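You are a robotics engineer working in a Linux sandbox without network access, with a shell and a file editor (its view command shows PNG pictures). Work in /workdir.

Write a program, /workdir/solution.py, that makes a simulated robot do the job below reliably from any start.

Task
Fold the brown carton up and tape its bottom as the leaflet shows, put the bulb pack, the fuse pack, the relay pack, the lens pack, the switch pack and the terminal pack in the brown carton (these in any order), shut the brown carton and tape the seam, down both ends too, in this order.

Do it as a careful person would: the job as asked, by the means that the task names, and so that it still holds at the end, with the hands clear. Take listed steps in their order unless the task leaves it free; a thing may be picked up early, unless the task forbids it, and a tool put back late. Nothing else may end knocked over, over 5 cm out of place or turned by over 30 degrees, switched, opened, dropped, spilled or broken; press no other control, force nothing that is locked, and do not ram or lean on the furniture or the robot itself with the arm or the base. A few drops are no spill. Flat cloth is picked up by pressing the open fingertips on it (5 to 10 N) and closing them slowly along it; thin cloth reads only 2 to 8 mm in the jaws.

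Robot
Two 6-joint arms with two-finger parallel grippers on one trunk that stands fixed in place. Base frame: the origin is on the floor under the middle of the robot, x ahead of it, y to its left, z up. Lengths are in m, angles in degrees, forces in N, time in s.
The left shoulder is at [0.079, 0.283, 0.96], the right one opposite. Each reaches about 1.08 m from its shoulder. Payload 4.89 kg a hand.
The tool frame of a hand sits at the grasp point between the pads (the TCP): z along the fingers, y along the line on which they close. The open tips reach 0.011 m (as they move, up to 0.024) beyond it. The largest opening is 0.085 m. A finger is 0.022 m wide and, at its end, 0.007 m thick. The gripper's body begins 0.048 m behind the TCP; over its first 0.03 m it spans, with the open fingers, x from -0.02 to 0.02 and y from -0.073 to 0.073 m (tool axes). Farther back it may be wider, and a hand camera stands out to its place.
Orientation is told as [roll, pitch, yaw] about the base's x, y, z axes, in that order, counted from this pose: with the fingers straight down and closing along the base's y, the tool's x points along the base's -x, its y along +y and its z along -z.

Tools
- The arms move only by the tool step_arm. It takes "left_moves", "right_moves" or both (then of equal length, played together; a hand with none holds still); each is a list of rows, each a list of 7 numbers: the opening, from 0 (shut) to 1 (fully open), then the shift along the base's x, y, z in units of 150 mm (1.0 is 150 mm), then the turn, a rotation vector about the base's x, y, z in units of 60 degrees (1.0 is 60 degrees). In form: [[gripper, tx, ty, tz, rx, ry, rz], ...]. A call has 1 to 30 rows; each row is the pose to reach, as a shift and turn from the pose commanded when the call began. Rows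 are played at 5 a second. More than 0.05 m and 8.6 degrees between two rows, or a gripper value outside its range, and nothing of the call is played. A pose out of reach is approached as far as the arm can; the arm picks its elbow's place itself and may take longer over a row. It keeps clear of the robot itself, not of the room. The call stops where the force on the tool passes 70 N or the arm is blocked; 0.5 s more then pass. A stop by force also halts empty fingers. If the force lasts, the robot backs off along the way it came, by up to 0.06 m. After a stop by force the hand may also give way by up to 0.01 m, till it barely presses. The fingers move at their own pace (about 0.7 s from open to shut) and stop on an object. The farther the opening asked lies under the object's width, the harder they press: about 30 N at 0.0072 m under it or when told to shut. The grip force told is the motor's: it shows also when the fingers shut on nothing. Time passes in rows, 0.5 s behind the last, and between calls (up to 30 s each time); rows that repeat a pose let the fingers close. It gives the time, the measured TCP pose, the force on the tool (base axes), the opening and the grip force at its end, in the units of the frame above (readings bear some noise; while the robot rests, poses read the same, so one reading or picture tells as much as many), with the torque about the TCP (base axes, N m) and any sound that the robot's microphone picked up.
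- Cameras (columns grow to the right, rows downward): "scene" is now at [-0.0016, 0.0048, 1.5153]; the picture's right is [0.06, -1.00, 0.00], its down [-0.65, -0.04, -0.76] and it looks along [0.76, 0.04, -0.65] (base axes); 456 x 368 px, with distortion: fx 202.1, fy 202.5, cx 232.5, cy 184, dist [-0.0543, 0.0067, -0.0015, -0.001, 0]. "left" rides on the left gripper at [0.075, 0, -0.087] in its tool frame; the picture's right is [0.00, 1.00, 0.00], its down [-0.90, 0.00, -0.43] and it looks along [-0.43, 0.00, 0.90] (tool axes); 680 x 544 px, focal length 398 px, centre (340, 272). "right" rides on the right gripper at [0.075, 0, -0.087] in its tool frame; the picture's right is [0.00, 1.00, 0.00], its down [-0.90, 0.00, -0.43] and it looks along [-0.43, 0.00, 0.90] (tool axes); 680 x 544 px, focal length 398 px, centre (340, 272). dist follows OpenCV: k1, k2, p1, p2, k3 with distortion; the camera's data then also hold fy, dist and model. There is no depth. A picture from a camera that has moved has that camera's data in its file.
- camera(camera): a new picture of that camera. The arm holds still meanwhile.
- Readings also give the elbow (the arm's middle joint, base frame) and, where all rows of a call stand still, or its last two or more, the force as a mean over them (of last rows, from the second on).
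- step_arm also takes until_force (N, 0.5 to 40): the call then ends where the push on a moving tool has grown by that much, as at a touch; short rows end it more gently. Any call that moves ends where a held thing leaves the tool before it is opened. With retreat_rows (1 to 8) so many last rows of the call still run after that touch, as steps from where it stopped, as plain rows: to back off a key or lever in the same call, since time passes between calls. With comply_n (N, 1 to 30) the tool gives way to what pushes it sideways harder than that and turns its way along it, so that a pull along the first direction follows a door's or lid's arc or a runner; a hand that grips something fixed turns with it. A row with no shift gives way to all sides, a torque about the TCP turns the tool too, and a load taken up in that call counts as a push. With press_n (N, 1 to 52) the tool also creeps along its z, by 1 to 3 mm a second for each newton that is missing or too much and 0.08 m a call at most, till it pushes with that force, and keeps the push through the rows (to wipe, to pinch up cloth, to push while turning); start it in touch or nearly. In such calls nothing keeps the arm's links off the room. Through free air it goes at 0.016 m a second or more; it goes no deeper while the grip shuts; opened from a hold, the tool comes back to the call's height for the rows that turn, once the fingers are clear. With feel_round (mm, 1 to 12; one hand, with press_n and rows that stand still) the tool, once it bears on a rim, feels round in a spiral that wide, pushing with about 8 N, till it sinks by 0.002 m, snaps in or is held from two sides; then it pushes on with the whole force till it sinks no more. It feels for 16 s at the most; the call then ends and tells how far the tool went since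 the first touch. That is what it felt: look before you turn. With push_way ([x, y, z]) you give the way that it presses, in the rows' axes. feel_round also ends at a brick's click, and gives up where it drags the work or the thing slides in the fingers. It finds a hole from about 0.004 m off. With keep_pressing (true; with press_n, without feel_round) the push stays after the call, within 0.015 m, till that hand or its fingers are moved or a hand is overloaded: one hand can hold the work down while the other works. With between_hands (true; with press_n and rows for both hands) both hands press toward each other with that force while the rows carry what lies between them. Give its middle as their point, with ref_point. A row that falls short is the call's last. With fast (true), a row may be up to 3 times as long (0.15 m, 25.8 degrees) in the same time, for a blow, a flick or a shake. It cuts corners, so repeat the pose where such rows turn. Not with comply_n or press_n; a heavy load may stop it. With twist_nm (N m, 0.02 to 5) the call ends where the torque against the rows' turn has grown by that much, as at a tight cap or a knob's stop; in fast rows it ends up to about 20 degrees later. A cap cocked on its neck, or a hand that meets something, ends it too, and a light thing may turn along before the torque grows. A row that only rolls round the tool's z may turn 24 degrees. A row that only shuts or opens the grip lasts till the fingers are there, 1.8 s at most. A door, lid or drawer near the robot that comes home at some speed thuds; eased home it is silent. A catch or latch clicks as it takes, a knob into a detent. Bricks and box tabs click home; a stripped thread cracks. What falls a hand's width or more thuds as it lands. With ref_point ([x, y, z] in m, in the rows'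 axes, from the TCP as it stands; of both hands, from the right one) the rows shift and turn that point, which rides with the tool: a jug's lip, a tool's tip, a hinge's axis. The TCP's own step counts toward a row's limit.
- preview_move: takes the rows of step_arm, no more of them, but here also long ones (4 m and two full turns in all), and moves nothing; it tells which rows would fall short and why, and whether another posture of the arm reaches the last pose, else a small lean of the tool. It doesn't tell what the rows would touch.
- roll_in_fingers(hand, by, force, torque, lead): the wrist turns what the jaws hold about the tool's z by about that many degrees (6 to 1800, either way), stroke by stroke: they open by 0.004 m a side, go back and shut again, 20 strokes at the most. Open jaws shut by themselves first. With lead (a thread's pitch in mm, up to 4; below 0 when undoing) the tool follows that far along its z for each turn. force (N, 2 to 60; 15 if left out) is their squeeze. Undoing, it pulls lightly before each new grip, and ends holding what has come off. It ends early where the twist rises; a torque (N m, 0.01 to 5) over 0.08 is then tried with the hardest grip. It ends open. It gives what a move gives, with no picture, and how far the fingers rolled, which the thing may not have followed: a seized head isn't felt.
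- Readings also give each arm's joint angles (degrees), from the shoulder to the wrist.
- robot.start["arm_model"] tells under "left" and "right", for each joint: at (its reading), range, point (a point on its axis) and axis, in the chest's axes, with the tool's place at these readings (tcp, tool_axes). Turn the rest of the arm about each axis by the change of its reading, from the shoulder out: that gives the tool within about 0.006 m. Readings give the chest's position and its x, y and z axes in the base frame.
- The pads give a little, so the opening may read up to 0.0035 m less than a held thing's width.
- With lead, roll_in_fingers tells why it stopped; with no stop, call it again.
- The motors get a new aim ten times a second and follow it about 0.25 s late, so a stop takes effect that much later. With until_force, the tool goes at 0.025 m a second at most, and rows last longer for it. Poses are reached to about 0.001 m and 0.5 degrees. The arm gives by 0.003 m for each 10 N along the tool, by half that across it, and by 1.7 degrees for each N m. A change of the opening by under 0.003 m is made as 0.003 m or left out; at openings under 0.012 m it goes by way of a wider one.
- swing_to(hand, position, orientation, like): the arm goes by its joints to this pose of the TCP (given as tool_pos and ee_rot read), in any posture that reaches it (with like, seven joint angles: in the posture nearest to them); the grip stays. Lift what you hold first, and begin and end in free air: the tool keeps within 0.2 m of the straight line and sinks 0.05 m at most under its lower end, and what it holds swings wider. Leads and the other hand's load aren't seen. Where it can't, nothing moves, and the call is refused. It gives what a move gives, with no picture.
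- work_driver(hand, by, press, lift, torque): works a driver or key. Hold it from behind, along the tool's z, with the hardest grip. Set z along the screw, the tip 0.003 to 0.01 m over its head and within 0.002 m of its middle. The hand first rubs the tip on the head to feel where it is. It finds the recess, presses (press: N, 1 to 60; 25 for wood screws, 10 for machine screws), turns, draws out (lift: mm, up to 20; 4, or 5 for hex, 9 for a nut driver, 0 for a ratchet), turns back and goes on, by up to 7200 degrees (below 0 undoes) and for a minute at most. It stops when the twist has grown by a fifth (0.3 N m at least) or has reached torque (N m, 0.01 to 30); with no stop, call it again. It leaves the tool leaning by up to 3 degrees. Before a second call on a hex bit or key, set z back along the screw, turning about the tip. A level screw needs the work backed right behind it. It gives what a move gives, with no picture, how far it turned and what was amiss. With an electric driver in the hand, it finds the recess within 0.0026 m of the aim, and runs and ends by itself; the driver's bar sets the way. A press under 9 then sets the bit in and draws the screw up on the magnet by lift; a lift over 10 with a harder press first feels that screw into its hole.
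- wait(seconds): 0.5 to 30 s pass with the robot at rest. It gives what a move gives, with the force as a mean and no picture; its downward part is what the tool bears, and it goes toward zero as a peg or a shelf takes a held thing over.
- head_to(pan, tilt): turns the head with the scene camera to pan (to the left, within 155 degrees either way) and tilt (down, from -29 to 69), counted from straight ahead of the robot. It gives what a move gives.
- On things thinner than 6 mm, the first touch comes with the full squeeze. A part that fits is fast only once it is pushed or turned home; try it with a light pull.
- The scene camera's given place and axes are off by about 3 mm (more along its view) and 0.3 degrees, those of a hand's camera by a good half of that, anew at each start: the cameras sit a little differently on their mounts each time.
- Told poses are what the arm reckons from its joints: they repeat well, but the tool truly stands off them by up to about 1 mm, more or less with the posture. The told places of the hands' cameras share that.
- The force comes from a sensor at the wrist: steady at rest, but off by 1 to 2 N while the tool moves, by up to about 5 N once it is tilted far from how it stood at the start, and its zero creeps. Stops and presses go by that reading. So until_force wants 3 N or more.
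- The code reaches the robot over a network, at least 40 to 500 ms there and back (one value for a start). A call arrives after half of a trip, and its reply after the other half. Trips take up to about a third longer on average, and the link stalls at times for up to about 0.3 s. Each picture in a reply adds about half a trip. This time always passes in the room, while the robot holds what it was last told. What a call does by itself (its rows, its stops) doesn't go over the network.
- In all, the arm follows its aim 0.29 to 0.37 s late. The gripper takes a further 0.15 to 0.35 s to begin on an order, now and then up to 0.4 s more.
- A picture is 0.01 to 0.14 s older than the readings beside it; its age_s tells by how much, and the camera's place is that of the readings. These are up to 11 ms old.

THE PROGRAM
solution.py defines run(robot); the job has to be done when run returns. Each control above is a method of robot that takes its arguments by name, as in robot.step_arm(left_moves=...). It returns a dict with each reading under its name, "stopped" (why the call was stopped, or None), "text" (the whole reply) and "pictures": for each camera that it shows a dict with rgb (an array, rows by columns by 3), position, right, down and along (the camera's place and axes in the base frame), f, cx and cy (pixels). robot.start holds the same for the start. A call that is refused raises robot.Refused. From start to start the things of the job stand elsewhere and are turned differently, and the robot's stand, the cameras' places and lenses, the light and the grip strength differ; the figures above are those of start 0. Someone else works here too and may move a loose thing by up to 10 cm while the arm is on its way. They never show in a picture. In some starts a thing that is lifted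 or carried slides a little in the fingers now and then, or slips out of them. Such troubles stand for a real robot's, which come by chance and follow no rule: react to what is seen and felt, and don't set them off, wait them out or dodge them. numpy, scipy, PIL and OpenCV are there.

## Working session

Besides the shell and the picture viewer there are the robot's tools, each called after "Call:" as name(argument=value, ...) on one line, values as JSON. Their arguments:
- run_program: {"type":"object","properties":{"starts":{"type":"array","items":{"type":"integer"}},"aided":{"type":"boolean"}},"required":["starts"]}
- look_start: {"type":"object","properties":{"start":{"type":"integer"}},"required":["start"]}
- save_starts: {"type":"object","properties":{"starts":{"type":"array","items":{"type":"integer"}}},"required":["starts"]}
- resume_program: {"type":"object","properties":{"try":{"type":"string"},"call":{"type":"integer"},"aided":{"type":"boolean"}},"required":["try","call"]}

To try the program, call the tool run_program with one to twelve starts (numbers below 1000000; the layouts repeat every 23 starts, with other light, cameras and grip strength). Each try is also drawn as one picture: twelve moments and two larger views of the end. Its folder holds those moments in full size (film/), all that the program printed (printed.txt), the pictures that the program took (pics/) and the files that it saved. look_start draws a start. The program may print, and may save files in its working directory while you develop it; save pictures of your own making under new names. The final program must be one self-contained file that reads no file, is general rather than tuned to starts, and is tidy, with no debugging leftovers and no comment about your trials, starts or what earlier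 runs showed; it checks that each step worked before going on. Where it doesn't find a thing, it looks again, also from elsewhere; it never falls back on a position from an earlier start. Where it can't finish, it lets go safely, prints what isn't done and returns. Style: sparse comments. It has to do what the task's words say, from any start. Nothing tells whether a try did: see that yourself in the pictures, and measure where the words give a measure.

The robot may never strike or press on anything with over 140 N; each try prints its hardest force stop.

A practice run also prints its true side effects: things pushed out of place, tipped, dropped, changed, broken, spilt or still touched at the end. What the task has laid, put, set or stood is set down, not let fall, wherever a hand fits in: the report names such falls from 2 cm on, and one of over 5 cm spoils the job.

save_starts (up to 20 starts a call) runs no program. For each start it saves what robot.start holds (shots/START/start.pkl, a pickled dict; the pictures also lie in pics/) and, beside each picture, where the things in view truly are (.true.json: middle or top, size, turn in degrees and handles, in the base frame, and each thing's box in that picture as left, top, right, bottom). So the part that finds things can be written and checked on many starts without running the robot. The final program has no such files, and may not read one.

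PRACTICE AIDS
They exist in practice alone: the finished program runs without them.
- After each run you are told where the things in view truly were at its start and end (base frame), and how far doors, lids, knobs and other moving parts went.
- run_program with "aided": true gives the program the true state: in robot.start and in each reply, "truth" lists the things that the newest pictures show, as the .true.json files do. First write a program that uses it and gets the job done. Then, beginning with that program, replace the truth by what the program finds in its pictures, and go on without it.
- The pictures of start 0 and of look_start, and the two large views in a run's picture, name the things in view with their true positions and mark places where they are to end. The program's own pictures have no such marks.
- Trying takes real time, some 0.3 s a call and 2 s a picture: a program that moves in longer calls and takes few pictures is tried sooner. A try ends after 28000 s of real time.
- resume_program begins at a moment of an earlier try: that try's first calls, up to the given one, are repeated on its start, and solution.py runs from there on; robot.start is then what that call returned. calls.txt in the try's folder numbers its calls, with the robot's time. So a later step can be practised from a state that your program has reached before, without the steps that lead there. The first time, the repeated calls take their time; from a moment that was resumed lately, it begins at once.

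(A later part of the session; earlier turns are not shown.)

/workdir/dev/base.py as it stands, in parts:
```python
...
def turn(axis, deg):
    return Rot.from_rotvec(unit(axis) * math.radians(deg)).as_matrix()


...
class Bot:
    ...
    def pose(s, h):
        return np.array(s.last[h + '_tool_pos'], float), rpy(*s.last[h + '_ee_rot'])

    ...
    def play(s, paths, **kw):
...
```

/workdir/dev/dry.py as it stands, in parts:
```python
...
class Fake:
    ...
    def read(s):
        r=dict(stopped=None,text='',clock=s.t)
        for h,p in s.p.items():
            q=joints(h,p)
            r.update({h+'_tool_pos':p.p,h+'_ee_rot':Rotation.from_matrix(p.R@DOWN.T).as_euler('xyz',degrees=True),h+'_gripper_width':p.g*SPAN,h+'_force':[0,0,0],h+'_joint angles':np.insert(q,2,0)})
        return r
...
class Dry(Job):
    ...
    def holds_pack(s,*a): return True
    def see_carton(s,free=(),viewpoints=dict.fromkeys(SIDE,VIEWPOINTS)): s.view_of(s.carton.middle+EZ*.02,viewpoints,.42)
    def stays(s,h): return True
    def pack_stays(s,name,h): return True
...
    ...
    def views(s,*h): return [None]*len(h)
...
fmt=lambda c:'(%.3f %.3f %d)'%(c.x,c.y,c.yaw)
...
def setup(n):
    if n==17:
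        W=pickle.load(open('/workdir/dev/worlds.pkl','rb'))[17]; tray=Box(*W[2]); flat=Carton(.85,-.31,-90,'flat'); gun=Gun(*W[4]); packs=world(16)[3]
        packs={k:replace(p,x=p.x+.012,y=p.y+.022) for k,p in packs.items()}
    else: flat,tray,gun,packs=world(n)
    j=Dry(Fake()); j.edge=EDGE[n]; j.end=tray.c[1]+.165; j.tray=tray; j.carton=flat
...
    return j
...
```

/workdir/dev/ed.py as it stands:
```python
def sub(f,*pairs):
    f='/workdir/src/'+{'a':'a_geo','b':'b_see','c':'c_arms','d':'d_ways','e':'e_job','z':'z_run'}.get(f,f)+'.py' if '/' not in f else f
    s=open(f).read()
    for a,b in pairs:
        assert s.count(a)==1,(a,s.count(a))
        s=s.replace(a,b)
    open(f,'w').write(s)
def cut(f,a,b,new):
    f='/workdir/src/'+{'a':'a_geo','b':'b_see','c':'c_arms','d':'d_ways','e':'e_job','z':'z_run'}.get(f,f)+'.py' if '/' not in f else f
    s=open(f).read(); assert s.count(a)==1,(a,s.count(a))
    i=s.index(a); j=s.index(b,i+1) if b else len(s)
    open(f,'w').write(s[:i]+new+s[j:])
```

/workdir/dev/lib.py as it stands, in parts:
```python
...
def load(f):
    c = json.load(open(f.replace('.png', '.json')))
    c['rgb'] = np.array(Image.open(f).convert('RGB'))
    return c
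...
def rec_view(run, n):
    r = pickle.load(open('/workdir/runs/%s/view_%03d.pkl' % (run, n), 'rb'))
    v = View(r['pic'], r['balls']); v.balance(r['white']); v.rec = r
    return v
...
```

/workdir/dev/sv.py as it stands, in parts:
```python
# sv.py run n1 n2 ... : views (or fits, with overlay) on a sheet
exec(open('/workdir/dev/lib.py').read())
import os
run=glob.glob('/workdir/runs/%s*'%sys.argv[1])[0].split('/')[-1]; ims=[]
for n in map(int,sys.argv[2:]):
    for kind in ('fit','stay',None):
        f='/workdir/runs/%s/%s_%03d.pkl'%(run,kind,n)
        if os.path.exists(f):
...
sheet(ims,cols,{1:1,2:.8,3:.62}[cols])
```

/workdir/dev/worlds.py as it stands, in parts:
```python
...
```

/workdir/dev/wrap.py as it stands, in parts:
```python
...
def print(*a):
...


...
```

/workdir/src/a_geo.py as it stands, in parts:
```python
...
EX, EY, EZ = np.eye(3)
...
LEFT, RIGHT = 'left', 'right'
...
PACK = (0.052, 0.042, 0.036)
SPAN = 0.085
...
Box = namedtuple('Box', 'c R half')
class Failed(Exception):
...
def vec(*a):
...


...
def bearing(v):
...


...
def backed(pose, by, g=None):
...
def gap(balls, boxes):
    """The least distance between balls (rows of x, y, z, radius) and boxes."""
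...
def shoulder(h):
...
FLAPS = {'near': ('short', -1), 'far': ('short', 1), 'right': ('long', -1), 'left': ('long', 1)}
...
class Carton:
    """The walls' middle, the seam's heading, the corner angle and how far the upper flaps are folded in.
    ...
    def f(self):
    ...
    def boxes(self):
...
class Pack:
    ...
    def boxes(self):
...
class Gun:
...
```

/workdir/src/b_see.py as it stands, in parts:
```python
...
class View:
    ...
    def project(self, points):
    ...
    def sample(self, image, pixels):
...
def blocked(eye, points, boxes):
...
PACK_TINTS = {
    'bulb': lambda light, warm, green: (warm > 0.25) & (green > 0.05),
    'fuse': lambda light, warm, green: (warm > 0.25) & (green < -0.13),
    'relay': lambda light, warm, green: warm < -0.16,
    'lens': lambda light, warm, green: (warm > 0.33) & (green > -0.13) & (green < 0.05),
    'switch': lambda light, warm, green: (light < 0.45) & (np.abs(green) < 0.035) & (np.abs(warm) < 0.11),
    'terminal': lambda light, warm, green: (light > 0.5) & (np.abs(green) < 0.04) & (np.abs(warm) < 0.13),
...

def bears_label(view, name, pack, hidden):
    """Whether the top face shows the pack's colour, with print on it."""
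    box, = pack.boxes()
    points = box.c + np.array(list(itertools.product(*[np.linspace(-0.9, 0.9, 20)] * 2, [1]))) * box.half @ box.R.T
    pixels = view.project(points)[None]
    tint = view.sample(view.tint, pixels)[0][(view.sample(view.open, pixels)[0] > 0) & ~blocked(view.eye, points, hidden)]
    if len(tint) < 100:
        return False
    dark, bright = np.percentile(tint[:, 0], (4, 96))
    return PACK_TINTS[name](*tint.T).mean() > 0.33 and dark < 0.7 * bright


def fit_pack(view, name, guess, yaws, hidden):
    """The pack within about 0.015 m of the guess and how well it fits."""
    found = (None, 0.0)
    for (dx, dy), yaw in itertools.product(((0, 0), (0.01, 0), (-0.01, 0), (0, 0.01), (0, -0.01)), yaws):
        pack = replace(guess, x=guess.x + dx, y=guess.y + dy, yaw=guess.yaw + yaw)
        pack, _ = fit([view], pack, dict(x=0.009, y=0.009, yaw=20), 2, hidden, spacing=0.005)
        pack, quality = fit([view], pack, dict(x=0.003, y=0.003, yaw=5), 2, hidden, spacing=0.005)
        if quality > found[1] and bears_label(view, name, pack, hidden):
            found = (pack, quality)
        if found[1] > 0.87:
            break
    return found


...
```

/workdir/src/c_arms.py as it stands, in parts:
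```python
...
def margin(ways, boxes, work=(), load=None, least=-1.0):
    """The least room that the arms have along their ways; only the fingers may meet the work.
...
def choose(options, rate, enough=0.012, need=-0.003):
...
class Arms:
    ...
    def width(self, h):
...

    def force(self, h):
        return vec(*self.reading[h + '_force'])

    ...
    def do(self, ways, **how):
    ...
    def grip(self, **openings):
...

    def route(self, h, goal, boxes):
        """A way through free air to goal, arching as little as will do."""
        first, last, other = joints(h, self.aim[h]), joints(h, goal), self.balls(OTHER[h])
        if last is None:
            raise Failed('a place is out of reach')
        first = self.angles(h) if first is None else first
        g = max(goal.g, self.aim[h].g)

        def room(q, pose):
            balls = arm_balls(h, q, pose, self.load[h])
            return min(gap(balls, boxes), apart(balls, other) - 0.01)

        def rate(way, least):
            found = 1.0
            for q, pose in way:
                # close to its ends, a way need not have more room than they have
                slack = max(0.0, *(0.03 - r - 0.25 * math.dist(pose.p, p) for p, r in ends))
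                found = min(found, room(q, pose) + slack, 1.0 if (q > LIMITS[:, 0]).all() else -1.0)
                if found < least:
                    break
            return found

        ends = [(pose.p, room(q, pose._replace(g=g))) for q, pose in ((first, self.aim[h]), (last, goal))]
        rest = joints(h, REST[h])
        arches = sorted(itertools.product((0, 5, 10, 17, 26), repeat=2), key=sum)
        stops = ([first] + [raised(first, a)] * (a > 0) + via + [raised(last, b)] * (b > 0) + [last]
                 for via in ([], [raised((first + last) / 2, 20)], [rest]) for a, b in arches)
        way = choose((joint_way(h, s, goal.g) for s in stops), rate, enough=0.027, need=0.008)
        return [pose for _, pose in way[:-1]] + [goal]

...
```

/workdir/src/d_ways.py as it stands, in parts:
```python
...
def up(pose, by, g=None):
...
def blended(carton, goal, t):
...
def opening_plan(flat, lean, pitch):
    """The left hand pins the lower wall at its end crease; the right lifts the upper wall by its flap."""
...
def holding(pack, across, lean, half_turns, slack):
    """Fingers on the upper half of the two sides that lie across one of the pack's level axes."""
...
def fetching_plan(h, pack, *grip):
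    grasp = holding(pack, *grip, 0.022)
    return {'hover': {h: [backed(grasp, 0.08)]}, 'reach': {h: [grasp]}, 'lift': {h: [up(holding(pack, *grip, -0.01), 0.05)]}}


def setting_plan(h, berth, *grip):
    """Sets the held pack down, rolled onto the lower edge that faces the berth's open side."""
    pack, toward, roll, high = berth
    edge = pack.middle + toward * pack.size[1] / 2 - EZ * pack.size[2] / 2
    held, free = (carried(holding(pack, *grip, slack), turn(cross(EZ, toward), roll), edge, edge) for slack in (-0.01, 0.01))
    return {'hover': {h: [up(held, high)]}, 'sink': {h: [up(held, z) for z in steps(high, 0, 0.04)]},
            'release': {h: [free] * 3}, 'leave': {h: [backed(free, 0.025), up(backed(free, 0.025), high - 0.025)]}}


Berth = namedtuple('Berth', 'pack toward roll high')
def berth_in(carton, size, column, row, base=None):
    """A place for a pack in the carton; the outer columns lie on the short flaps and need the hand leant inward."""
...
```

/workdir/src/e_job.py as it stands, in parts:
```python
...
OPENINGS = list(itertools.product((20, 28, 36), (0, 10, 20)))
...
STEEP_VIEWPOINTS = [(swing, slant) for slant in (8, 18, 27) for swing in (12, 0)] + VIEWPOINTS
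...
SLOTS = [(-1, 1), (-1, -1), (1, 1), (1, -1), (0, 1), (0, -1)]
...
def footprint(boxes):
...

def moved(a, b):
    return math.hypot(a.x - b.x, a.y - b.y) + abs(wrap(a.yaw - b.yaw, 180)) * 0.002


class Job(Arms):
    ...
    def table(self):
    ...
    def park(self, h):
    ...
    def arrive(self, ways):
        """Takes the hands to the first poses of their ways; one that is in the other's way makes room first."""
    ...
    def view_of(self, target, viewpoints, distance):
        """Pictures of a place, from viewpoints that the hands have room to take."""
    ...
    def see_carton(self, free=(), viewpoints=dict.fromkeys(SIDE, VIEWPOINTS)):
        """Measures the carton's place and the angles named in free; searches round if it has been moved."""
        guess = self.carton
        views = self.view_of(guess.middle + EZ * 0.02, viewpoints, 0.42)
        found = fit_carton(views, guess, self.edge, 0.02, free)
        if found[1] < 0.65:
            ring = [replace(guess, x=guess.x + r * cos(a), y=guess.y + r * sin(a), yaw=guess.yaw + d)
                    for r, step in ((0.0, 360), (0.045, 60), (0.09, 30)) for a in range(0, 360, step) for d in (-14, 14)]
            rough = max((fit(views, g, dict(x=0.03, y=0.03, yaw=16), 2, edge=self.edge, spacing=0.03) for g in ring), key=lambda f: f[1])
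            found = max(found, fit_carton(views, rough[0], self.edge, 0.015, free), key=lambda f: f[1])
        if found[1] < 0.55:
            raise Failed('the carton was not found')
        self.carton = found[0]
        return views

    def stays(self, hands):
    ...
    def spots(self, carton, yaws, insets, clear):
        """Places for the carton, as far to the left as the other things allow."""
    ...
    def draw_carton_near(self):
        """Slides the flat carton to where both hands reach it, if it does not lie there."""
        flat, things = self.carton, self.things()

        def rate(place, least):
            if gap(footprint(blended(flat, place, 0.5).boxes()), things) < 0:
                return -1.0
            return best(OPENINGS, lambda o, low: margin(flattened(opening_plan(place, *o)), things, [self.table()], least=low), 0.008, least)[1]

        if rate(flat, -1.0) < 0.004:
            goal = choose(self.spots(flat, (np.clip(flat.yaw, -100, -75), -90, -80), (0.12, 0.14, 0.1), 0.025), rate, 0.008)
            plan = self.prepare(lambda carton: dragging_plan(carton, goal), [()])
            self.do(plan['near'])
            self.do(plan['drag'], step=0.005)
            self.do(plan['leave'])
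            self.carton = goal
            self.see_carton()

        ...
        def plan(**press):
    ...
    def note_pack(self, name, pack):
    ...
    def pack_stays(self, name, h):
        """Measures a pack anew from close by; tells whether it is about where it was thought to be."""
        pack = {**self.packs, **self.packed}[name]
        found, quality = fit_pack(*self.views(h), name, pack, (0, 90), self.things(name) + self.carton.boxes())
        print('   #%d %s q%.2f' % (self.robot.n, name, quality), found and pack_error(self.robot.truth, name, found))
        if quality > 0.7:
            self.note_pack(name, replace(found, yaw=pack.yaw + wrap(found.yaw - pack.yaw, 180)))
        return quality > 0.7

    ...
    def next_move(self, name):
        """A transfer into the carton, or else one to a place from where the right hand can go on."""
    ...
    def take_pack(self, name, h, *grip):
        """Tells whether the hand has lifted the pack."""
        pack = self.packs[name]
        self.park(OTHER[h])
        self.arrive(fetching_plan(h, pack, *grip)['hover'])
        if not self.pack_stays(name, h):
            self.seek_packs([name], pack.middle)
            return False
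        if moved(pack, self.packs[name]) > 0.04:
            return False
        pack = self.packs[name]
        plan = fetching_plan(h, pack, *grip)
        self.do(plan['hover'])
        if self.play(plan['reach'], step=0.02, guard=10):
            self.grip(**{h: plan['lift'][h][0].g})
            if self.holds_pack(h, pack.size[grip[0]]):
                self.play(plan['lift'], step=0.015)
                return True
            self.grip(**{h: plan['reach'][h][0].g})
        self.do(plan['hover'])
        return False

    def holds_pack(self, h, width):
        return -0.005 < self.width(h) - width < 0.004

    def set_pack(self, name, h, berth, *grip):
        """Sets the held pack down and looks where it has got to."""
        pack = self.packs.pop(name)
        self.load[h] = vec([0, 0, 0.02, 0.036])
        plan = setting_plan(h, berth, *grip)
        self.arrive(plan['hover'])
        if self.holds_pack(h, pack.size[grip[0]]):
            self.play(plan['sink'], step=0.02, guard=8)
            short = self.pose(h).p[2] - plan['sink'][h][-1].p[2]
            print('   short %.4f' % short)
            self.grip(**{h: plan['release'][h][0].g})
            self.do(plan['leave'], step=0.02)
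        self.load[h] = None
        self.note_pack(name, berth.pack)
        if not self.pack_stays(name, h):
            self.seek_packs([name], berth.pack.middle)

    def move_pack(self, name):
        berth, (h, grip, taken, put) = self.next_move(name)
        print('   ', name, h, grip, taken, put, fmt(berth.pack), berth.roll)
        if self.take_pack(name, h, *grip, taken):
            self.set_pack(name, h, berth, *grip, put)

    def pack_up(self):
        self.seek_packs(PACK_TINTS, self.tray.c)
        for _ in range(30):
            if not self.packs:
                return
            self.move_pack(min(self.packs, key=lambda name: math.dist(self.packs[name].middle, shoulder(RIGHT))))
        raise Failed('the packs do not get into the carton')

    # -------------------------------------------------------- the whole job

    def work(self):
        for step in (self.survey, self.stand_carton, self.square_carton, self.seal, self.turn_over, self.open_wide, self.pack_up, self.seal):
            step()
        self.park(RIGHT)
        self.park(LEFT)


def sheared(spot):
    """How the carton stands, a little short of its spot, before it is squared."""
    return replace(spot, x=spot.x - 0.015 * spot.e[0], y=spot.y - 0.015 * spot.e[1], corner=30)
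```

Call:
run_program(starts=[4], aided=true)

```text
start 4: the program ran to its end; ended at 221 s after 145 calls; force stops 0; side effects: none; picture: runs/043_start4/film.png
truly, at the start (base frame, m): bulb pack middle [0.764, 0.164, 0.742], turned -82.0 degrees; brown carton inside top [0.811, -0.128, 0.798], turned -105.0 degrees; fuse pack middle [0.772, 0.079, 0.742], turned -87.0 degrees; relay pack middle [0.844, 0.172, 0.742], turned -83.0 degrees; lens pack middle [0.852, 0.086, 0.742], turned -80.0 degrees; switch pack middle [0.923, 0.18, 0.742], turned -86.0 degrees; terminal pack middle [0.931, 0.094, 0.742], turned -84.0 degrees; brown carton back bottom flap middle [0.73, -0.262, 0.731], turned to 0.0 degrees (shut 90.0, open 0.0); brown carton back wall middle [0.814, -0.284, 0.731], turned to 178.0 degrees (shut 90.0, open 0.0); brown carton back top flap middle [0.897, -0.306, 0.731], turned to 0.0 degrees (shut 90.0, open 0.0); brown carton front bottom flap middle [0.768, -0.117, 0.722], turned to 0.0 degrees (shut 90.0, open 0.0); brown carton left bottom flap middle [0.78, -0.089, 0.728], turned to 0.0 degrees (shut 90.0, open 0.0); brown carton left wall middle [0.859, -0.11, 0.728], turned to 2.0 degrees (shut 90.0, open 0.0); brown carton front top flap middle [0.935, -0.161, 0.722], turned to 0.0 degrees (shut 90.0, open 0.0); brown carton left top flap middle [0.939, -0.131, 0.728], turned to 0.0 degrees (shut 90.0, open 0.0); red tape gun middle [0.889, -0.527, 0.749], turned 8.0 degrees
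truly, at the end (base frame, m): bulb pack middle [0.765, 0.165, 0.742], turned -83.0 degrees; brown carton inside top [0.811, -0.128, 0.798], turned -105.0 degrees; fuse pack middle [0.774, 0.079, 0.742], turned -87.0 degrees; relay pack middle [0.845, 0.172, 0.742], turned -84.0 degrees; lens pack middle [0.853, 0.087, 0.742], turned -80.0 degrees; switch pack middle [0.924, 0.18, 0.742], turned -86.0 degrees; terminal pack middle [0.93, 0.094, 0.742], turned -84.0 degrees; green packing tray middle [0.848, 0.129, 0.726], turned -84.0 degrees; brown carton left wall middle [0.859, -0.11, 0.728], turned to 2.0 degrees (shut 90.0, open 0.0); brown carton left bottom flap middle [0.78, -0.089, 0.728], turned to 0.0 degrees (shut 90.0, open 0.0); brown carton left top flap middle [0.939, -0.131, 0.728], turned to 0.0 degrees (shut 90.0, open 0.0); brown carton front bottom flap middle [0.768, -0.117, 0.722], turned to 0.0 degrees (shut 90.0, open 0.0); brown carton front top flap middle [0.935, -0.161, 0.722], turned to 0.0 degrees (shut 90.0, open 0.0)
truly, parts that move: brown carton back bottom flap turns from 90 (shut) to 0 (open) degrees: 0 at the start, 0 to 0 on the way, 0 at the end; brown carton back wall turns from 90 (shut) to 0 (open) degrees: 178 at the start, 178 to 178 on the way, 178 at the end; brown carton back top flap turns from 90 (shut) to 0 (open) degrees: 0 at the start, 0 to 0 on the way, 0 at the end; brown carton front bottom flap turns from 90 (shut) to 0 (open) degrees: 0 at the start, 0 to 0 on the way, 0 at the end; brown carton left bottom flap turns from 90 (shut) to 0 (open) degrees: 0 at the start, 0 to 0 on the way, 0 at the end; brown carton left wall turns from 90 (shut) to 0 (open) degrees: 2 at the start, 2 to 2 on the way, 2 at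 the end; brown carton front top flap turns from 90 (shut) to 0 (open) degrees: 0 at the start, 0 to 0 on the way, 0 at the end; brown carton left top flap turns from 90 (shut) to 0 (open) degrees: 0 at the start, 0 to 0 on the way, 0 at the end
bulb 41.0:42.1/2 z0.753 w42.1 Fz-0.4; 40.5:40.0/0 z0.742 w40.0 Fz-0.5; 40.0:40.0/0 z0.742 w40.0 Fz0.7;
fuse 40.0:41.6/5 z0.754 w41.6 Fz-0.7; 39.0:41.1/10 z0.754 w41.1 Fz0.2;
relay 39.0:41.6/9 z0.753 w41.6 Fz-1.5;
lens 38.0:41.1/17 z0.754 w41.1 Fz-0.4;
terminal 37.0:41.1/23 z0.753 w41.1 Fz-0.3;
switch 40.5:41.6/5 z0.754 w41.6 Fz0.0; 36.0:40.0/21 z0.754 w40.0 Fz-0.7;
OK
```

```bash
cd /workdir; python3 dev/sv.py 041_start1 337 345 349 353; cat dev/lib.py; cat /tmp/t8.py 2>/dev/null | head -30
```

```text
import glob, json, sys, time
import numpy as np
from PIL import Image
np.set_printoptions(linewidth=200, suppress=True, precision=4)
for f in sorted(glob.glob('/workdir/src/[a-y]_*.py')):
    exec(compile(open(f).read(), f, 'exec'), globals())
def load(f):
    c = json.load(open(f.replace('.png', '.json')))
    c['rgb'] = np.array(Image.open(f).convert('RGB'))
    return c
def hand_of(c, g):
    R = np.column_stack([c['right'], c['down'], c['along']]) @ np.column_stack([(0, 1, 0), (-0.903, 0, -0.43), (-0.43, 0, 0.903)]).T
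    return Pose(vec(*c['position']) - R @ vec(0.075, 0, -0.087), R, g)
def view(f, g=1, white=None):
    c = load(f); v = View(c, hand_balls(hand_of(c, g)))
    v.white = table_white(v) if white is None else white
    v.balance(v.white)
    return v
def draw(v, boxes, col=(0, 255, 0)):
    im = v.rgb.clip(0, 255).astype(np.uint8).copy()
    im[v.open == 0] = im[v.open == 0] // 2 + np.array([0, 0, 90], np.uint8)
    P, _ = edge_points(boxes, 0.003)
    for u in v.project(P[~blocked(v.eye, P, boxes)]):
        if abs(u).max() < 2000: cv2.circle(im, tuple(np.rint(u).astype(int)), 0, col, -1)
    return im
import pickle
def rec_view(run, n):
    r = pickle.load(open('/workdir/runs/%s/view_%03d.pkl' % (run, n), 'rb'))
    v = View(r['pic'], r['balls']); v.balance(r['white']); v.rec = r
    return v
def sheet(ims, cols, scale=0.66, out='/tmp/m.png'):
    ims = [cv2.resize(i, None, fx=scale, fy=scale, interpolation=cv2.INTER_AREA) for i in ims]
    ims += [ims[0] * 0] * (-len(ims) % cols)
    Image.fromarray(np.vstack([np.hstack(ims[i:i + cols]) for i in range(0, len(ims), cols)])).save(out)
exec(open('/workdir/dev/lib.py').read())
S=pickle.load(open('/workdir/runs/038_start0/state_394.pkl','rb')); c=Carton(**S['carton'][2]); tray=Box(**S['tray'][2]); gun=Gun(**S['gun'][2])
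T0=dict(bulb=(.807,.234,-99,.724),fuse=(.79,.15,-104,.724),relay=(.885,.219,-100,.724),lens=(.869,.135,-97,.724),switch=(.964,.204,-103,.724),terminal=(.947,.12,-101,.724))
cases=[(269,'fuse',0),(287,'lens',0),(320,'bulb',0),(338,'terminal',0),(374,'relay',0),(392,'switch',0),(350,'terminal',(.723,.0204,0,.72)),(355,'terminal',(.723,.0204,0,.72)),(298,'lens',(.723,.0204,0,.72)),
(282,'fuse',(.771,-.068,38,.727)),(333,'bulb',(.846,-.163,41,.727)),(368,'terminal',(.79,-.206,42,.727)),(387,'relay',(.81,-.113,40,.724))]
rng=np.random.default_rng(1)
for n,k,t in cases:
    t=t or T0[k]; P=Pack(*t[:3],t[3]); v=rec_view('038_start0',n); o=[]
    for i in range(1):
        g=replace(P,x=P.x+rng.uniform(-.008,.008),y=P.y+rng.uniform(-.008,.008),yaw=P.yaw+rng.uniform(-10,10))
        f,q=fit_pack(v,k,g,(0,90),c.boxes())
        o.append('%.0f,%.0f,%.0f q%.2f'%((f.x-P.x)*1e3,(f.y-P.y)*1e3,wrap(f.yaw-P.yaw,180),q))
    g=replace(P,x=P.x+.035,y=P.y-.03); 
    print(n,k,*o,'| off q%.2f'%fit_pack(v,k,g,(0,90),c.boxes())[1],sep='  ')
top=(MAP[...,0]>.68)&(MAP[...,0]<1.12)&(MAP[...,1]<.335)
v=rec_view('038_start0',254)
for k,t in T0.items():
    f=find_pack(v,k,top&(np.linalg.norm(MAP-tray.c[:2],axis=2)<.22),lambda x,y:.724,c.boxes())
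    print(k,f and ('%.0f,%.0f,%.0f'%((f.x-t[0])*1e3,(f.y-t[1])*1e3,wrap(f.yaw-t[2],180)),f.size,round(fit_pack(v,k,f,(0,),c.boxes())[1],2)))

t0=time.time()
for n in (259,264,350):
    v=rec_view('038_start0',n); o=[]
    for k in T0:
        f=find_pack(v,k,top,lambda x,y:.7255 if over(c.inside,vec(x,y)) else .724,c.boxes()+gun.boxes())
        o.append(f and '%s(%.3f %.3f %d h%d)'%(k,f.x,f.y,f.yaw,f.size[2]*1e3))
    print(n,*o)
print(time.time()-t0)
```

View /tmp/m.png

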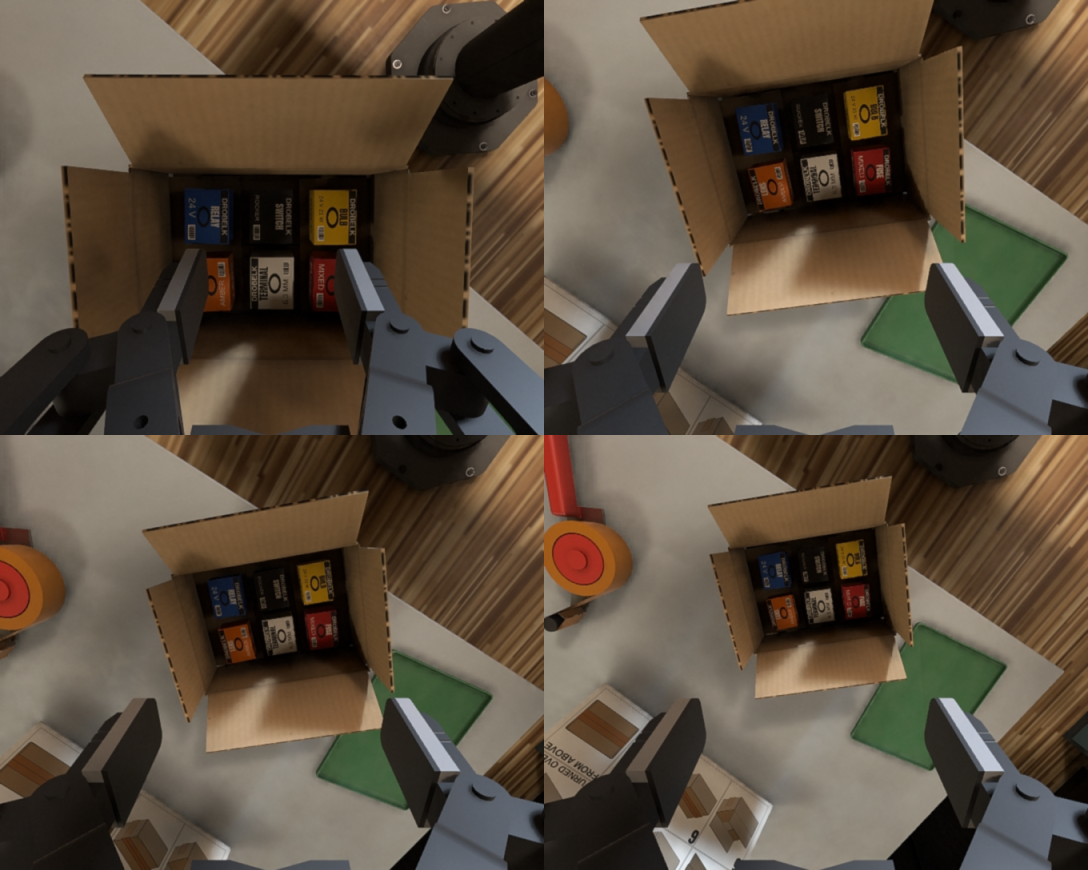

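```bash
cd /workdir; cat > /tmp/t9.py <<'EOF'
exec(open('/workdir/dev/lib.py').read())
for run,st,ns in (('041_start1',257,(257,273,289,305,321,337,345,349)),('041_start3',265,(265,280,296,312,328,342))):
    S=pickle.load(open('/workdir/runs/%s/state_%d.pkl'%(run,st),'rb')); c=Carton(**S['carton'][2])
    for n in ns:
        v=rec_view(run,n); o=[]
        for slot in SLOTS:
            box,=berth_in(c,PACK,*slot).pack.boxes()
            g=np.linspace(-0.8,0.8,32)
            P=box.c+np.array(list(itertools.product(g,g,[1])))*box.half@box.R.T
            px=v.project(P)[None]
            ok=((v.sample(v.open,px)[0]>0)&~blocked(v.eye,P,c.boxes())).reshape(32,32)
            t=v.sample(v.tint,px)[0].reshape(32,32,3)
            if ok.mean()<0.3: o.append('   -   '); continue
            gr=np.hypot(*np.gradient(np.log(t[...,0]+0.03)))
            o.append('%.2f(l%.2f w%.2f g%.2f)'%((gr[ok]>0.08).mean(),*np.median(t[ok],axis=0)))
        print(n,*o)
EOF
python3 /tmp/t9.py
```

```text
257 0.59(l0.31 w0.43 g-0.18) 0.11(l0.38 w0.21 g0.00) 0.00(l0.29 w0.22 g0.00) 0.01(l0.32 w0.23 g0.00) 0.06(l0.14 w0.36 g-0.01) 0.04(l0.20 w0.33 g0.00)
273 0.63(l0.31 w0.48 g-0.19) 0.54(l0.49 w0.43 g0.08) 0.01(l0.34 w0.22 g0.00) 0.01(l0.30 w0.23 g0.00) 0.04(l0.20 w0.34 g-0.00) 0.00(l0.20 w0.34 g0.00)
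289 0.63(l0.27 w0.46 g-0.19) 0.51(l0.49 w0.48 g0.10) 0.58(l0.37 w0.44 g-0.06) 0.00(l0.29 w0.23 g0.00) 0.08(l0.11 w0.39 g-0.04) 0.01(l0.19 w0.36 g0.00)
305 0.57(l0.31 w0.57 g-0.24) 0.55(l0.49 w0.46 g0.09) 0.54(l0.40 w0.45 g-0.06) 0.56(l0.28 w-0.30 g-0.06) 0.10(l0.16 w0.37 g-0.02) 0.01(l0.17 w0.34 g0.00)
321 0.58(l0.28 w0.52 g-0.21)    -    0.57(l0.35 w0.46 g-0.06)    -    0.67(l0.45 w0.08 g-0.00) 0.00(l0.15 w0.33 g0.00)
337    -    0.54(l0.44 w0.43 g0.07)    -    0.57(l0.24 w-0.27 g-0.06) 0.68(l0.45 w0.07 g0.00) 0.54(l0.08 w0.13 g-0.00)
345 0.62(l0.32 w0.45 g-0.18) 0.55(l0.51 w0.42 g0.07) 0.54(l0.38 w0.45 g-0.05) 0.59(l0.27 w-0.25 g-0.06) 0.67(l0.53 w0.07 g-0.00) 0.54(l0.09 w0.16 g-0.00)
349 0.61(l0.31 w0.44 g-0.18) 0.53(l0.46 w0.41 g0.07) 0.53(l0.36 w0.45 g-0.06) 0.58(l0.26 w-0.24 g-0.06) 0.66(l0.48 w0.08 g-0.00) 0.53(l0.09 w0.16 g-0.01)
265 0.61(l0.35 w0.47 g-0.19) 0.11(l0.41 w0.21 g0.00) 0.01(l0.28 w0.22 g0.00) 0.02(l0.30 w0.23 g0.00) 0.06(l0.29 w0.24 g0.00) 0.11(l0.19 w0.34 g-0.00)
280 0.69(l0.30 w0.47 g-0.19) 0.54(l0.64 w0.39 g0.07) 0.02(l0.35 w0.23 g0.00) 0.01(l0.32 w0.23 g0.00) 0.04(l0.37 w0.23 g0.00) 0.06(l0.22 w0.35 g0.00)
296 0.65(l0.32 w0.50 g-0.20) 0.49(l0.54 w0.47 g0.10) 0.55(l0.37 w0.47 g-0.05) 0.02(l0.29 w0.24 g0.00) 0.27(l0.13 w0.38 g-0.03) 0.09(l0.20 w0.35 g0.00)
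312 0.67(l0.33 w0.47 g-0.19) 0.54(l0.55 w0.44 g0.08) 0.73(l0.35 w0.25 g-0.04) 0.58(l0.27 w-0.29 g-0.06)    -    0.11(l0.18 w0.34 g-0.00)
328 0.69(l0.31 w0.48 g-0.19)    -    0.55(l0.38 w0.47 g-0.05)    -    0.64(l0.76 w0.07 g0.00) 0.06(l0.17 w0.33 g-0.00)
342    -    0.50(l0.51 w0.43 g0.08)    -    0.55(l0.24 w-0.25 g-0.05) 0.62(l0.86 w0.06 g0.00) 0.66(l0.14 w0.11 g-0.00)
```

```bash
cd /workdir; cat dev/dry.py; cat > /tmp/t10.py <<'EOF'
exec(open('/workdir/dev/lib.py').read())
S=pickle.load(open('/workdir/runs/041_start5/state_005.pkl','rb')); print(S['edge'],S['end'],S['carton'],S['gun'],S['tray'][2]['c'],bearing(S['tray'][2]['R'][:,0]))
W=pickle.load(open('/workdir/dev/worlds.pkl','rb')); print(sorted(W)); print(W.get(5))
EOF
python3 /tmp/t10.py
```

```text
exec(open('/workdir/dev/worlds.py').read().split("if __name__")[0])
import pickle, traceback
EDGE={0:.676,2:.676,6:.676,9:.676,11:.584,12:.584,13:.63,16:.676,17:.676,1:.584,5:.584,7:.676,8:.63,10:.63,14:.676,15:.584,19:.63}
class Fake:
    Refused=type('Refused',(Exception,),{})
    def __init__(s):
        s.p={LEFT:Pose(vec(.7064,.3743,1.0026),DOWN,1),RIGHT:Pose(vec(.58,-.208,.968),DOWN,1)}; s.t=0; s.n=0; s.start=s.read(); s.bad=[]
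    def read(s):
        r=dict(stopped=None,text='',clock=s.t)
        for h,p in s.p.items():
            q=joints(h,p)
            r.update({h+'_tool_pos':p.p,h+'_ee_rot':Rotation.from_matrix(p.R@DOWN.T).as_euler('xyz',degrees=True),h+'_gripper_width':p.g*SPAN,h+'_force':[0,0,0],h+'_joint angles':np.insert(q,2,0)})
        return r
    def wait(s,seconds): s.t+=seconds; s.n+=1; return s.read()
    def step_arm(s,until_force=None,**m):
        s.n+=1
        for k,rows in m.items():
            h=k[:-6]; a=b=s.p[h]; assert 1<=len(rows)<=30
            for r in rows:
                c=Pose(a.p+vec(*r[1:4])*.15,Rotation.from_rotvec(np.radians(vec(*r[4:])*60)).as_matrix()@a.R,r[0])
                assert math.dist(b.p,c.p)<=.05 and np.linalg.norm(rotvec(c.R@b.R.T))<=8.6 and 0<=r[0]<=1,(r,)
                q=joints(h,c); q0=joints(h,b)
                if q is None or freedom(q)<-0.031 or (q<LIMITS[:,0]).any() or (q>LIMITS[:,1]).any() or abs(q-q0).max()>100: raise Failed('FAKE reach %s %s %s'%(h,c.p,q))
                b=c
            s.p[h]=b
        s.t+=len(rows)*.2+.5
        return s.read()
class Dry(Job):
    def check_pinch(s,*h): pass
    def check_gun(s): pass
    def holds_pack(s,*a): return True
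    def see_carton(s,free=(),viewpoints=dict.fromkeys(SIDE,VIEWPOINTS)): s.view_of(s.carton.middle+EZ*.02,viewpoints,.42)
    def stays(s,h): return True
    def pack_stays(s,name,h): return True
    def seek_packs(s,names,place): s.park(RIGHT); s.view_of(place,{LEFT:STEEP_VIEWPOINTS},.3); s.packs=dict(s.true_packs)
    def show(s,*a): pass
    def views(s,*h): return [None]*len(h)
    def bear(s,h,stage,way,force,*a): s.do(stage(0)); return 0
    def resting_force(s,h): return np.zeros(3)
    def force(s,h):
        s.k=getattr(s,'k',0)+1
        return -SIDE[h]*s.carton.e*10*((s.k-1)//2%2)
tape_share=lambda *a:1
fit_gun=lambda v,g,far:(g,1)
find_roller=lambda v,e,p,hold:hold
fmt=lambda c:'(%.3f %.3f %d)'%(c.x,c.y,c.yaw)
_print=print
VERB=len(sys.argv)>3
def print(*a,**k):
    if VERB or not str(a[0]).startswith('   '): _print(*a,**k)
def setup(n):
    if n==17:
        W=pickle.load(open('/workdir/dev/worlds.pkl','rb'))[17]; tray=Box(*W[2]); flat=Carton(.85,-.31,-90,'flat'); gun=Gun(*W[4]); packs=world(16)[3]
        packs={k:replace(p,x=p.x+.012,y=p.y+.022) for k,p in packs.items()}
    else: flat,tray,gun,packs=world(n)
    j=Dry(Fake()); j.edge=EDGE[n]; j.end=tray.c[1]+.165; j.tray=tray; j.carton=flat
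    j.gun=gun or Gun(j.edge+.115,flat.y-.3-.08*(n==13),10); j.true_packs=packs
    return j
def upright(s):
    s.carton=s.spot=s.work_spot('upright',(0.05,0.035,0.02)); s.carton=replace(s.carton,left=-36,right=-36)
Dry.upright=upright
if __name__=='__main__':
  for n in map(int,sys.argv[2].split(',')) if len(sys.argv)>2 else sorted(EDGE):
    j=setup(n); t0=time.time(); out=[]
    try:
        j.overview(SURVEYS[0])
        for st in sys.argv[1].split(','):
            getattr(j,st)(); out.append('%s(%.2f %.2f %d)'%(st[:4],j.carton.x-j.edge,j.carton.y,j.carton.yaw))
        print(n,'ok',*out[-4:],'t%.0f calls %d cpu %.0f'%(j.robot.t,j.robot.n,time.time()-t0))
    except Exception as e:
        print(n,'FAIL',*out[-2:],repr(e)[:120],[f.name+':%d'%f.lineno for f in traceback.extract_tb(e.__traceback__)][1:5])
0.5820000000000001 0.27800000000000114 ('@', 'Carton', {'x': 0.7684868690724126, 'y': -0.2565701626445946, 'yaw': -92.173036740745, 'stance': 'flat', 'corner': 90.0, 'near': 0.0, 'far': 0.0, 'right': 0.0, 'left': 0.0}) ('@', 'Gun', {'x': 0.6920344397760676, 'y': -0.5628896339174749, 'yaw': 16.984383257100014}) [0.7535 0.1041 0.726 ] 74.74488067626953
[2, 6, 9, 11, 12, 13, 16, 17]
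None
```

```bash
cd /workdir; cat >> /tmp/t10.py <<'EOF'
sys.argv=['x','a']
exec(open('/workdir/dev/dry.py').read().split("if __name__=='__main__':\n  for")[0])
j=setup(5); print(j.carton,j.gun,j.tray.c)
j.edge=S['edge']; j.carton=Carton(**S['carton'][2]); j.gun=Gun(**S['gun'][2]); j.tray=Box(**S['tray'][2])
flat,things=j.carton,j.things()
for o in OPENINGS:
    P=opening_plan(flat,*o)
    print(o,' '.join('%s %.3f'%(k,margin(v,things,[j.table()])) for k,v in P.items()))
print([ (fmt(s),round(gap(footprint(blended(flat,s,.5).boxes()),things),3)) for s in j.spots(flat,(np.clip(flat.yaw, -100, -75), -90, -80), (0.12, 0.14, 0.1), 0.025)])
print(gap(footprint(flat.boxes()),things))
EOF
python3 /tmp/t10.py | tail -13; cat dev/worlds.py | head -30
```

```text
None
Carton(x=np.float64(0.7683825377473125), y=np.float64(-0.25495431202643215), yaw=-92.0, stance='flat', corner=90.0, near=0.0, far=0.0, right=0.0, left=0.0) Gun(x=0.699, y=np.float64(-0.5549543120264322), yaw=10) [0.751 0.105 0.726]
(20, 0) hover 0.050 near 0.012 pin 0.023 scoop 0.011 reach 0.028 open -0.001 leave 0.040
(20, 10) hover 0.050 near 0.012 pin 0.023 scoop 0.011 reach 0.028 open 0.012 leave 0.040
(20, 20) hover 0.050 near 0.012 pin 0.023 scoop 0.011 reach 0.028 open 0.012 leave 0.040
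(28, 0) hover 0.050 near 0.012 pin 0.008 scoop 0.011 reach 0.028 open -0.001 leave 0.037
(28, 10) hover 0.050 near 0.012 pin 0.008 scoop 0.011 reach 0.028 open 0.011 leave 0.037
(28, 20) hover 0.050 near 0.012 pin 0.008 scoop 0.011 reach 0.028 open 0.011 leave 0.037
(36, 0) hover 0.049 near 0.009 pin -0.009 scoop 0.011 reach 0.028 open -0.006 leave 0.033
(36, 10) hover 0.049 near 0.009 pin -0.009 scoop 0.011 reach 0.028 open -0.006 leave 0.033
(36, 20) hover 0.049 near 0.009 pin -0.009 scoop 0.011 reach 0.028 open -0.006 leave 0.033
[]
-0.0051423725520924266
exec(open('/workdir/dev/lib.py').read())
sys.path.insert(0,'/workdir/dev'); from lay import layout
def world(n):
    T=layout(n); P={k[:-5]:t for k,t in T.items() if k.endswith('pack')}
    c=T.get('brown carton'); tr=T.get('green packing tray'); g=T.get('red tape gun')
    if c is None: return None
    C=np.array([t['centre'][:2] for t in P.values()])
    if tr is None: tr=dict(centre=C.mean(0).tolist(),yaw=T['bulb pack']['yaw'])
    flat=Carton(*(vec(*c['centre'][:2])+0.075*heading(c['yaw'])[:2]),c['yaw'],'flat')
    tray=Box(vec(*tr['centre'][:2],TABLE+0.006),turn(EZ,tr['yaw']),vec(0.095,0.13,0.006))
    gun=g and Gun(*g['handles'][0][:2],g['yaw'])
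    return flat,tray,gun,{k:Pack(*t['centre'][:2],t['yaw'],TABLE+0.004) for k,t in P.items()}
if __name__=='__main__':
    for n in range(20):
        w=world(n)
        if w: print(n,np.round([w[0].x,w[0].y,w[0].yaw],3),w[1].c[:2],round(bearing(w[1].R[:,0])),w[2])
        else: print(n,None)
```

```bash
cd /workdir; cat > /tmp/p2.py <<'EOF'
exec(open('/workdir/dev/ed.py').read())
sub('b',("(np.abs(green) < 0.035) & (np.abs(warm) < 0.11),","(np.abs(green) < 0.035) & (warm > -0.11) & (warm < 0.11 + 0.1 * (light < 0.2)),"))
cut('b',"def bears_label(","def fit_pack(",'''def bears_label(view, name, pack, hidden):
    """Whether the top face shows the pack's colour, with print on it."""
    box, = pack.boxes()
    points = box.c + np.array(list(itertools.product(*[np.linspace(-0.8, 0.8, 32)] * 2, [1]))) * box.half @ box.R.T
    pixels = view.project(points).reshape(32, 32, 2)
    seen = (view.sample(view.open, pixels) > 0) & ~blocked(view.eye, points, hidden).reshape(32, 32)
    tint = view.sample(view.tint, pixels)
    printed = np.hypot(*np.gradient(np.log(tint[..., 0] + 0.03))) > 0.08
    return seen.mean() > 0.25 and PACK_TINTS[name](*tint[seen].T).mean() > 0.3 and printed[seen].mean() > 0.25


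''')
sub('d',("""    return {'hover': {h: [backed(grasp, 0.08)]}, 'reach': {h: [grasp]}, 'lift': {h: [up(holding(pack, *grip, -0.01), 0.05)]}}""",
"""    return {'hover': {h: [backed(grasp, 0.08)]}, 'reach': {h: [grasp]}, 'lift': {h: [up(holding(pack, *grip, 0), 0.05)]}}"""),
("for slack in (-0.01, 0.01))","for slack in (0, 0.01))"))
sub('c',("""    def force(self, h):
""","""    def squeeze(self, h):
        return self.reading[h + '_gripper_force']

    def force(self, h):
"""),
("""    def route(self""","""    def gripping(self, ways):
        \"\"\"The ways with the grips kept as they are.\"\"\"
        return {h: [pose._replace(g=self.aim[h].g) for pose in way] for h, way in ways.items()}

    def route(self"""))
sub('e',("""            if gap(footprint(blended(flat, place, 0.5).boxes()), things) < 0:
                return -1.0
""","""            if gap(footprint(blended(flat, place, 0.5).boxes()), things) < min(0.0, gap(footprint(flat.boxes()), things) - 0.001):
                return -1.0
"""),
("""            goal = choose(self.spots(flat, (np.clip(flat.yaw, -100, -75), -90, -80), (0.12, 0.14, 0.1), 0.025), rate, 0.008)
""","""            yaws = np.clip(flat.yaw, -100, -75), -90, -80
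            goal = choose((spot for clear in (0.025, 0.012, 0.002) for spot in self.spots(flat, yaws, (0.12, 0.14, 0.1), clear)), rate, 0.008)
"""),
("""            raise Failed('the carton was not found')
        self.carton = found[0]
""","""            raise Failed('the carton was not found')
        self.carton = found[0]
        self.packed = {name: riding(pack, guess, self.carton) for name, pack in self.packed.items()}
"""),
("""def moved(a, b):""","""def riding(pack, before, after):
    \"\"\"A pack in the carton, after that has moved.\"\"\"
    x, y, _ = after.middle + turn(EZ, after.yaw - before.yaw) @ (pack.middle - before.middle)
    return replace(pack, x=x, y=y, yaw=pack.yaw + after.yaw - before.yaw)


def moved(a, b):"""))
cut('e',"        if self.play(plan['reach'], step=0.02, guard=10):","    def move_pack(",'''        if self.play(plan['reach'], step=0.02, guard=10):
            if self.clasp(h, pack.size[grip[0]]):
                self.load[h] = vec([0, 0, 0.02, 0.036])
                self.play(self.gripping(plan['lift']), step=0.015)
                return True
            self.grip(**{h: plan['reach'][h][0].g})
        self.do(plan['hover'])
        return False

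    def clasp(self, h, width):
        """Shuts the fingers on a pack no farther than is needed to hold it, since a hard grip crushes it."""
        for under in (0.0013, 0.003, 0.0045):
            self.grip(**{h: (width + 0.004) / SPAN})
            if self.width(h) > width + 0.006:
                break
            self.grip(**{h: (width - under) / SPAN})
            print('   clasp %.4f %.1f' % (self.width(h), self.squeeze(h)))
            if self.squeeze(h) > 2.5:
                return True
        return False

    def lower_pack(self, h, plan):
        """Takes the held pack to a berth and lets go of it if it gets down there."""
        self.arrive(self.gripping(plan['hover']))
        self.stays([h])
        self.play(self.gripping(plan['sink']), step=0.02, guard=8)
        short = self.pose(h).p[2] - plan['sink'][h][-1].p[2]
        print('   short %.4f %.4f %.1f' % (short, self.width(h), self.squeeze(h)))
        if short > 0.014:
            self.do(self.gripping(plan['hover']), step=0.02)
            return False
        self.grip(**{h: plan['release'][h][0].g})
        self.load[h] = None
        self.do(plan['leave'], step=0.02)
        return True

''')
cut('e',"    def move_pack(","    # -------------------------------------------------------- the whole job",'''    def move_pack(self, name):
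        berth, (h, grip, taken, put) = self.next_move(name)
        print('   ', name, h, grip, taken, put, fmt(berth.pack), berth.roll)
        if not self.take_pack(name, h, *grip, taken):
            return
        pack = self.packs.pop(name)
        if self.lower_pack(h, setting_plan(h, berth, *grip, put)):
            self.note_pack(name, berth.pack)
            if not self.pack_stays(name, h):
                self.seek_packs([name], berth.pack.middle)
        elif self.lower_pack(h, setting_plan(h, Berth(pack, EX, 0, 0.05), *grip, taken)):
            self.note_pack(name, pack)
            self.take_stock()
        else:
            raise Failed('there is no place for the %s pack' % name)

    def take_stock(self):
        """Measures the carton anew and makes sure of the packs that are thought to be in it."""
        self.see_carton(tuple(FLAPS))
        self.park(LEFT)
        view, = self.view_of(self.carton.middle, {RIGHT: STEEP_VIEWPOINTS}, 0.3)
        missing = [name for name in PACK_TINTS if name not in self.packs
                   and not (name in self.packed and bears_label(view, name, self.packed[name], self.carton.boxes()))]
        print('   missing', missing)
        if missing:
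            self.seek_packs(missing, self.tray.c)

    def pack_up(self):
        self.seek_packs([name for name in PACK_TINTS if name not in self.packed], self.tray.c)
        for _ in range(24):
            if not self.packs:
                self.take_stock()
            if not self.packs:
                return
            self.move_pack(min(self.packs, key=lambda name: math.dist(self.packs[name].middle, shoulder(RIGHT))))
        raise Failed('the packs do not get into the carton')

''')
sub('e',("""        found, quality = fit_pack(*self.views(h), name, pack, (0, 90), self.things(name) + self.carton.boxes())
""","""        (view,), hidden = self.views(h), self.things(name) + self.carton.boxes()
        if name in self.packed and bears_label(view, name, pack, hidden):
            return True
        found, quality = fit_pack(view, name, pack, (0, 90), hidden)
"""))
sub('/workdir/dev/dry.py',("    def holds_pack(s,*a): return True","    def clasp(s,h,w): s.grip(**{h:w/SPAN}); return True\n    def squeeze(s,h): return 5"),("tape_share=lambda","bears_label=lambda *a:True\ntape_share=lambda"))
EOF
python3 /tmp/p2.py; python3 /tmp/t8.py 2>&1 | cut -c1-150 | tail -24; cat > /tmp/t9.py <<'EOF'
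exec(open('/workdir/dev/lib.py').read())
names=['fuse','bulb','lens','relay','terminal','switch']
for run,st,ns in (('041_start1',257,(257,273,289,305,321,337,345,349,353)),('041_start3',265,(265,280,296,312,328,342))):
    S=pickle.load(open('/workdir/runs/%s/state_%d.pkl'%(run,st),'rb')); c=Carton(**S['carton'][2])
    print(*['%d:'%n+''.join(str(int(bears_label(rec_view(run,n),k,berth_in(c,PACK,*slot).pack,c.boxes()))) for k,slot in zip(names,SLOTS)) for n in ns])
EOF
python3 /tmp/t9.py
```

```text
269  fuse  -1,-1,0 q0.91  | off q0.00
287  lens  2,-1,1 q0.91  | off q0.00
320  bulb  1,2,1 q0.90  | off q0.00
338  terminal  3,-1,0 q0.91  | off q0.48
374  relay  1,2,0 q0.89  | off q0.00
392  switch  2,-1,0 q0.89  | off q0.00
350  terminal  0,1,0 q0.75  | off q0.00
355  terminal  2,2,-0 q0.86  | off q0.68
298  lens  -1,1,-0 q0.89  | off q0.00
282  fuse  0,-1,2 q0.85  | off q0.00
333  bulb  -0,5,-4 q0.86  | off q0.00
368  terminal  -1,-0,-1 q0.86  | off q0.00
387  relay  -2,-1,-1 q0.80  | off q0.00
bulb ('2,-2,-1', (0.052, 0.042, 0.036), 0.85)
fuse ('3,-1,0', (0.052, 0.042, 0.036), 0.9)
relay ('2,-1,1', (0.052, 0.042, 0.036), 0.91)
lens ('2,-1,-6', (0.052, 0.042, 0.036), 0.9)
switch ('1,-1,0', (0.052, 0.042, 0.036), 0.84)
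terminal ('2,-2,8', (0.052, 0.042, 0.036), 0.84)
259 bulb(0.806 0.230 70 h36) fuse(0.787 0.149 80 h36) None None switch(0.960 0.202 76 h36) terminal(0.946 0.118 75 h36)
264 bulb(0.809 0.233 81 h36) fuse(0.793 0.148 75 h36) relay(0.887 0.218 76 h36) lens(0.871 0.134 76 h36) switch(0.971 0.201 70 h36) terminal(0.948 0.1
350 None None None None None None
39.27289843559265
257:100000 273:110000 289:111000 305:111100 321:101010 337:010111 345:111111 349:111111 353:111111
265:100000 280:110000 296:111000 312:111100 328:101010 342:010111
```

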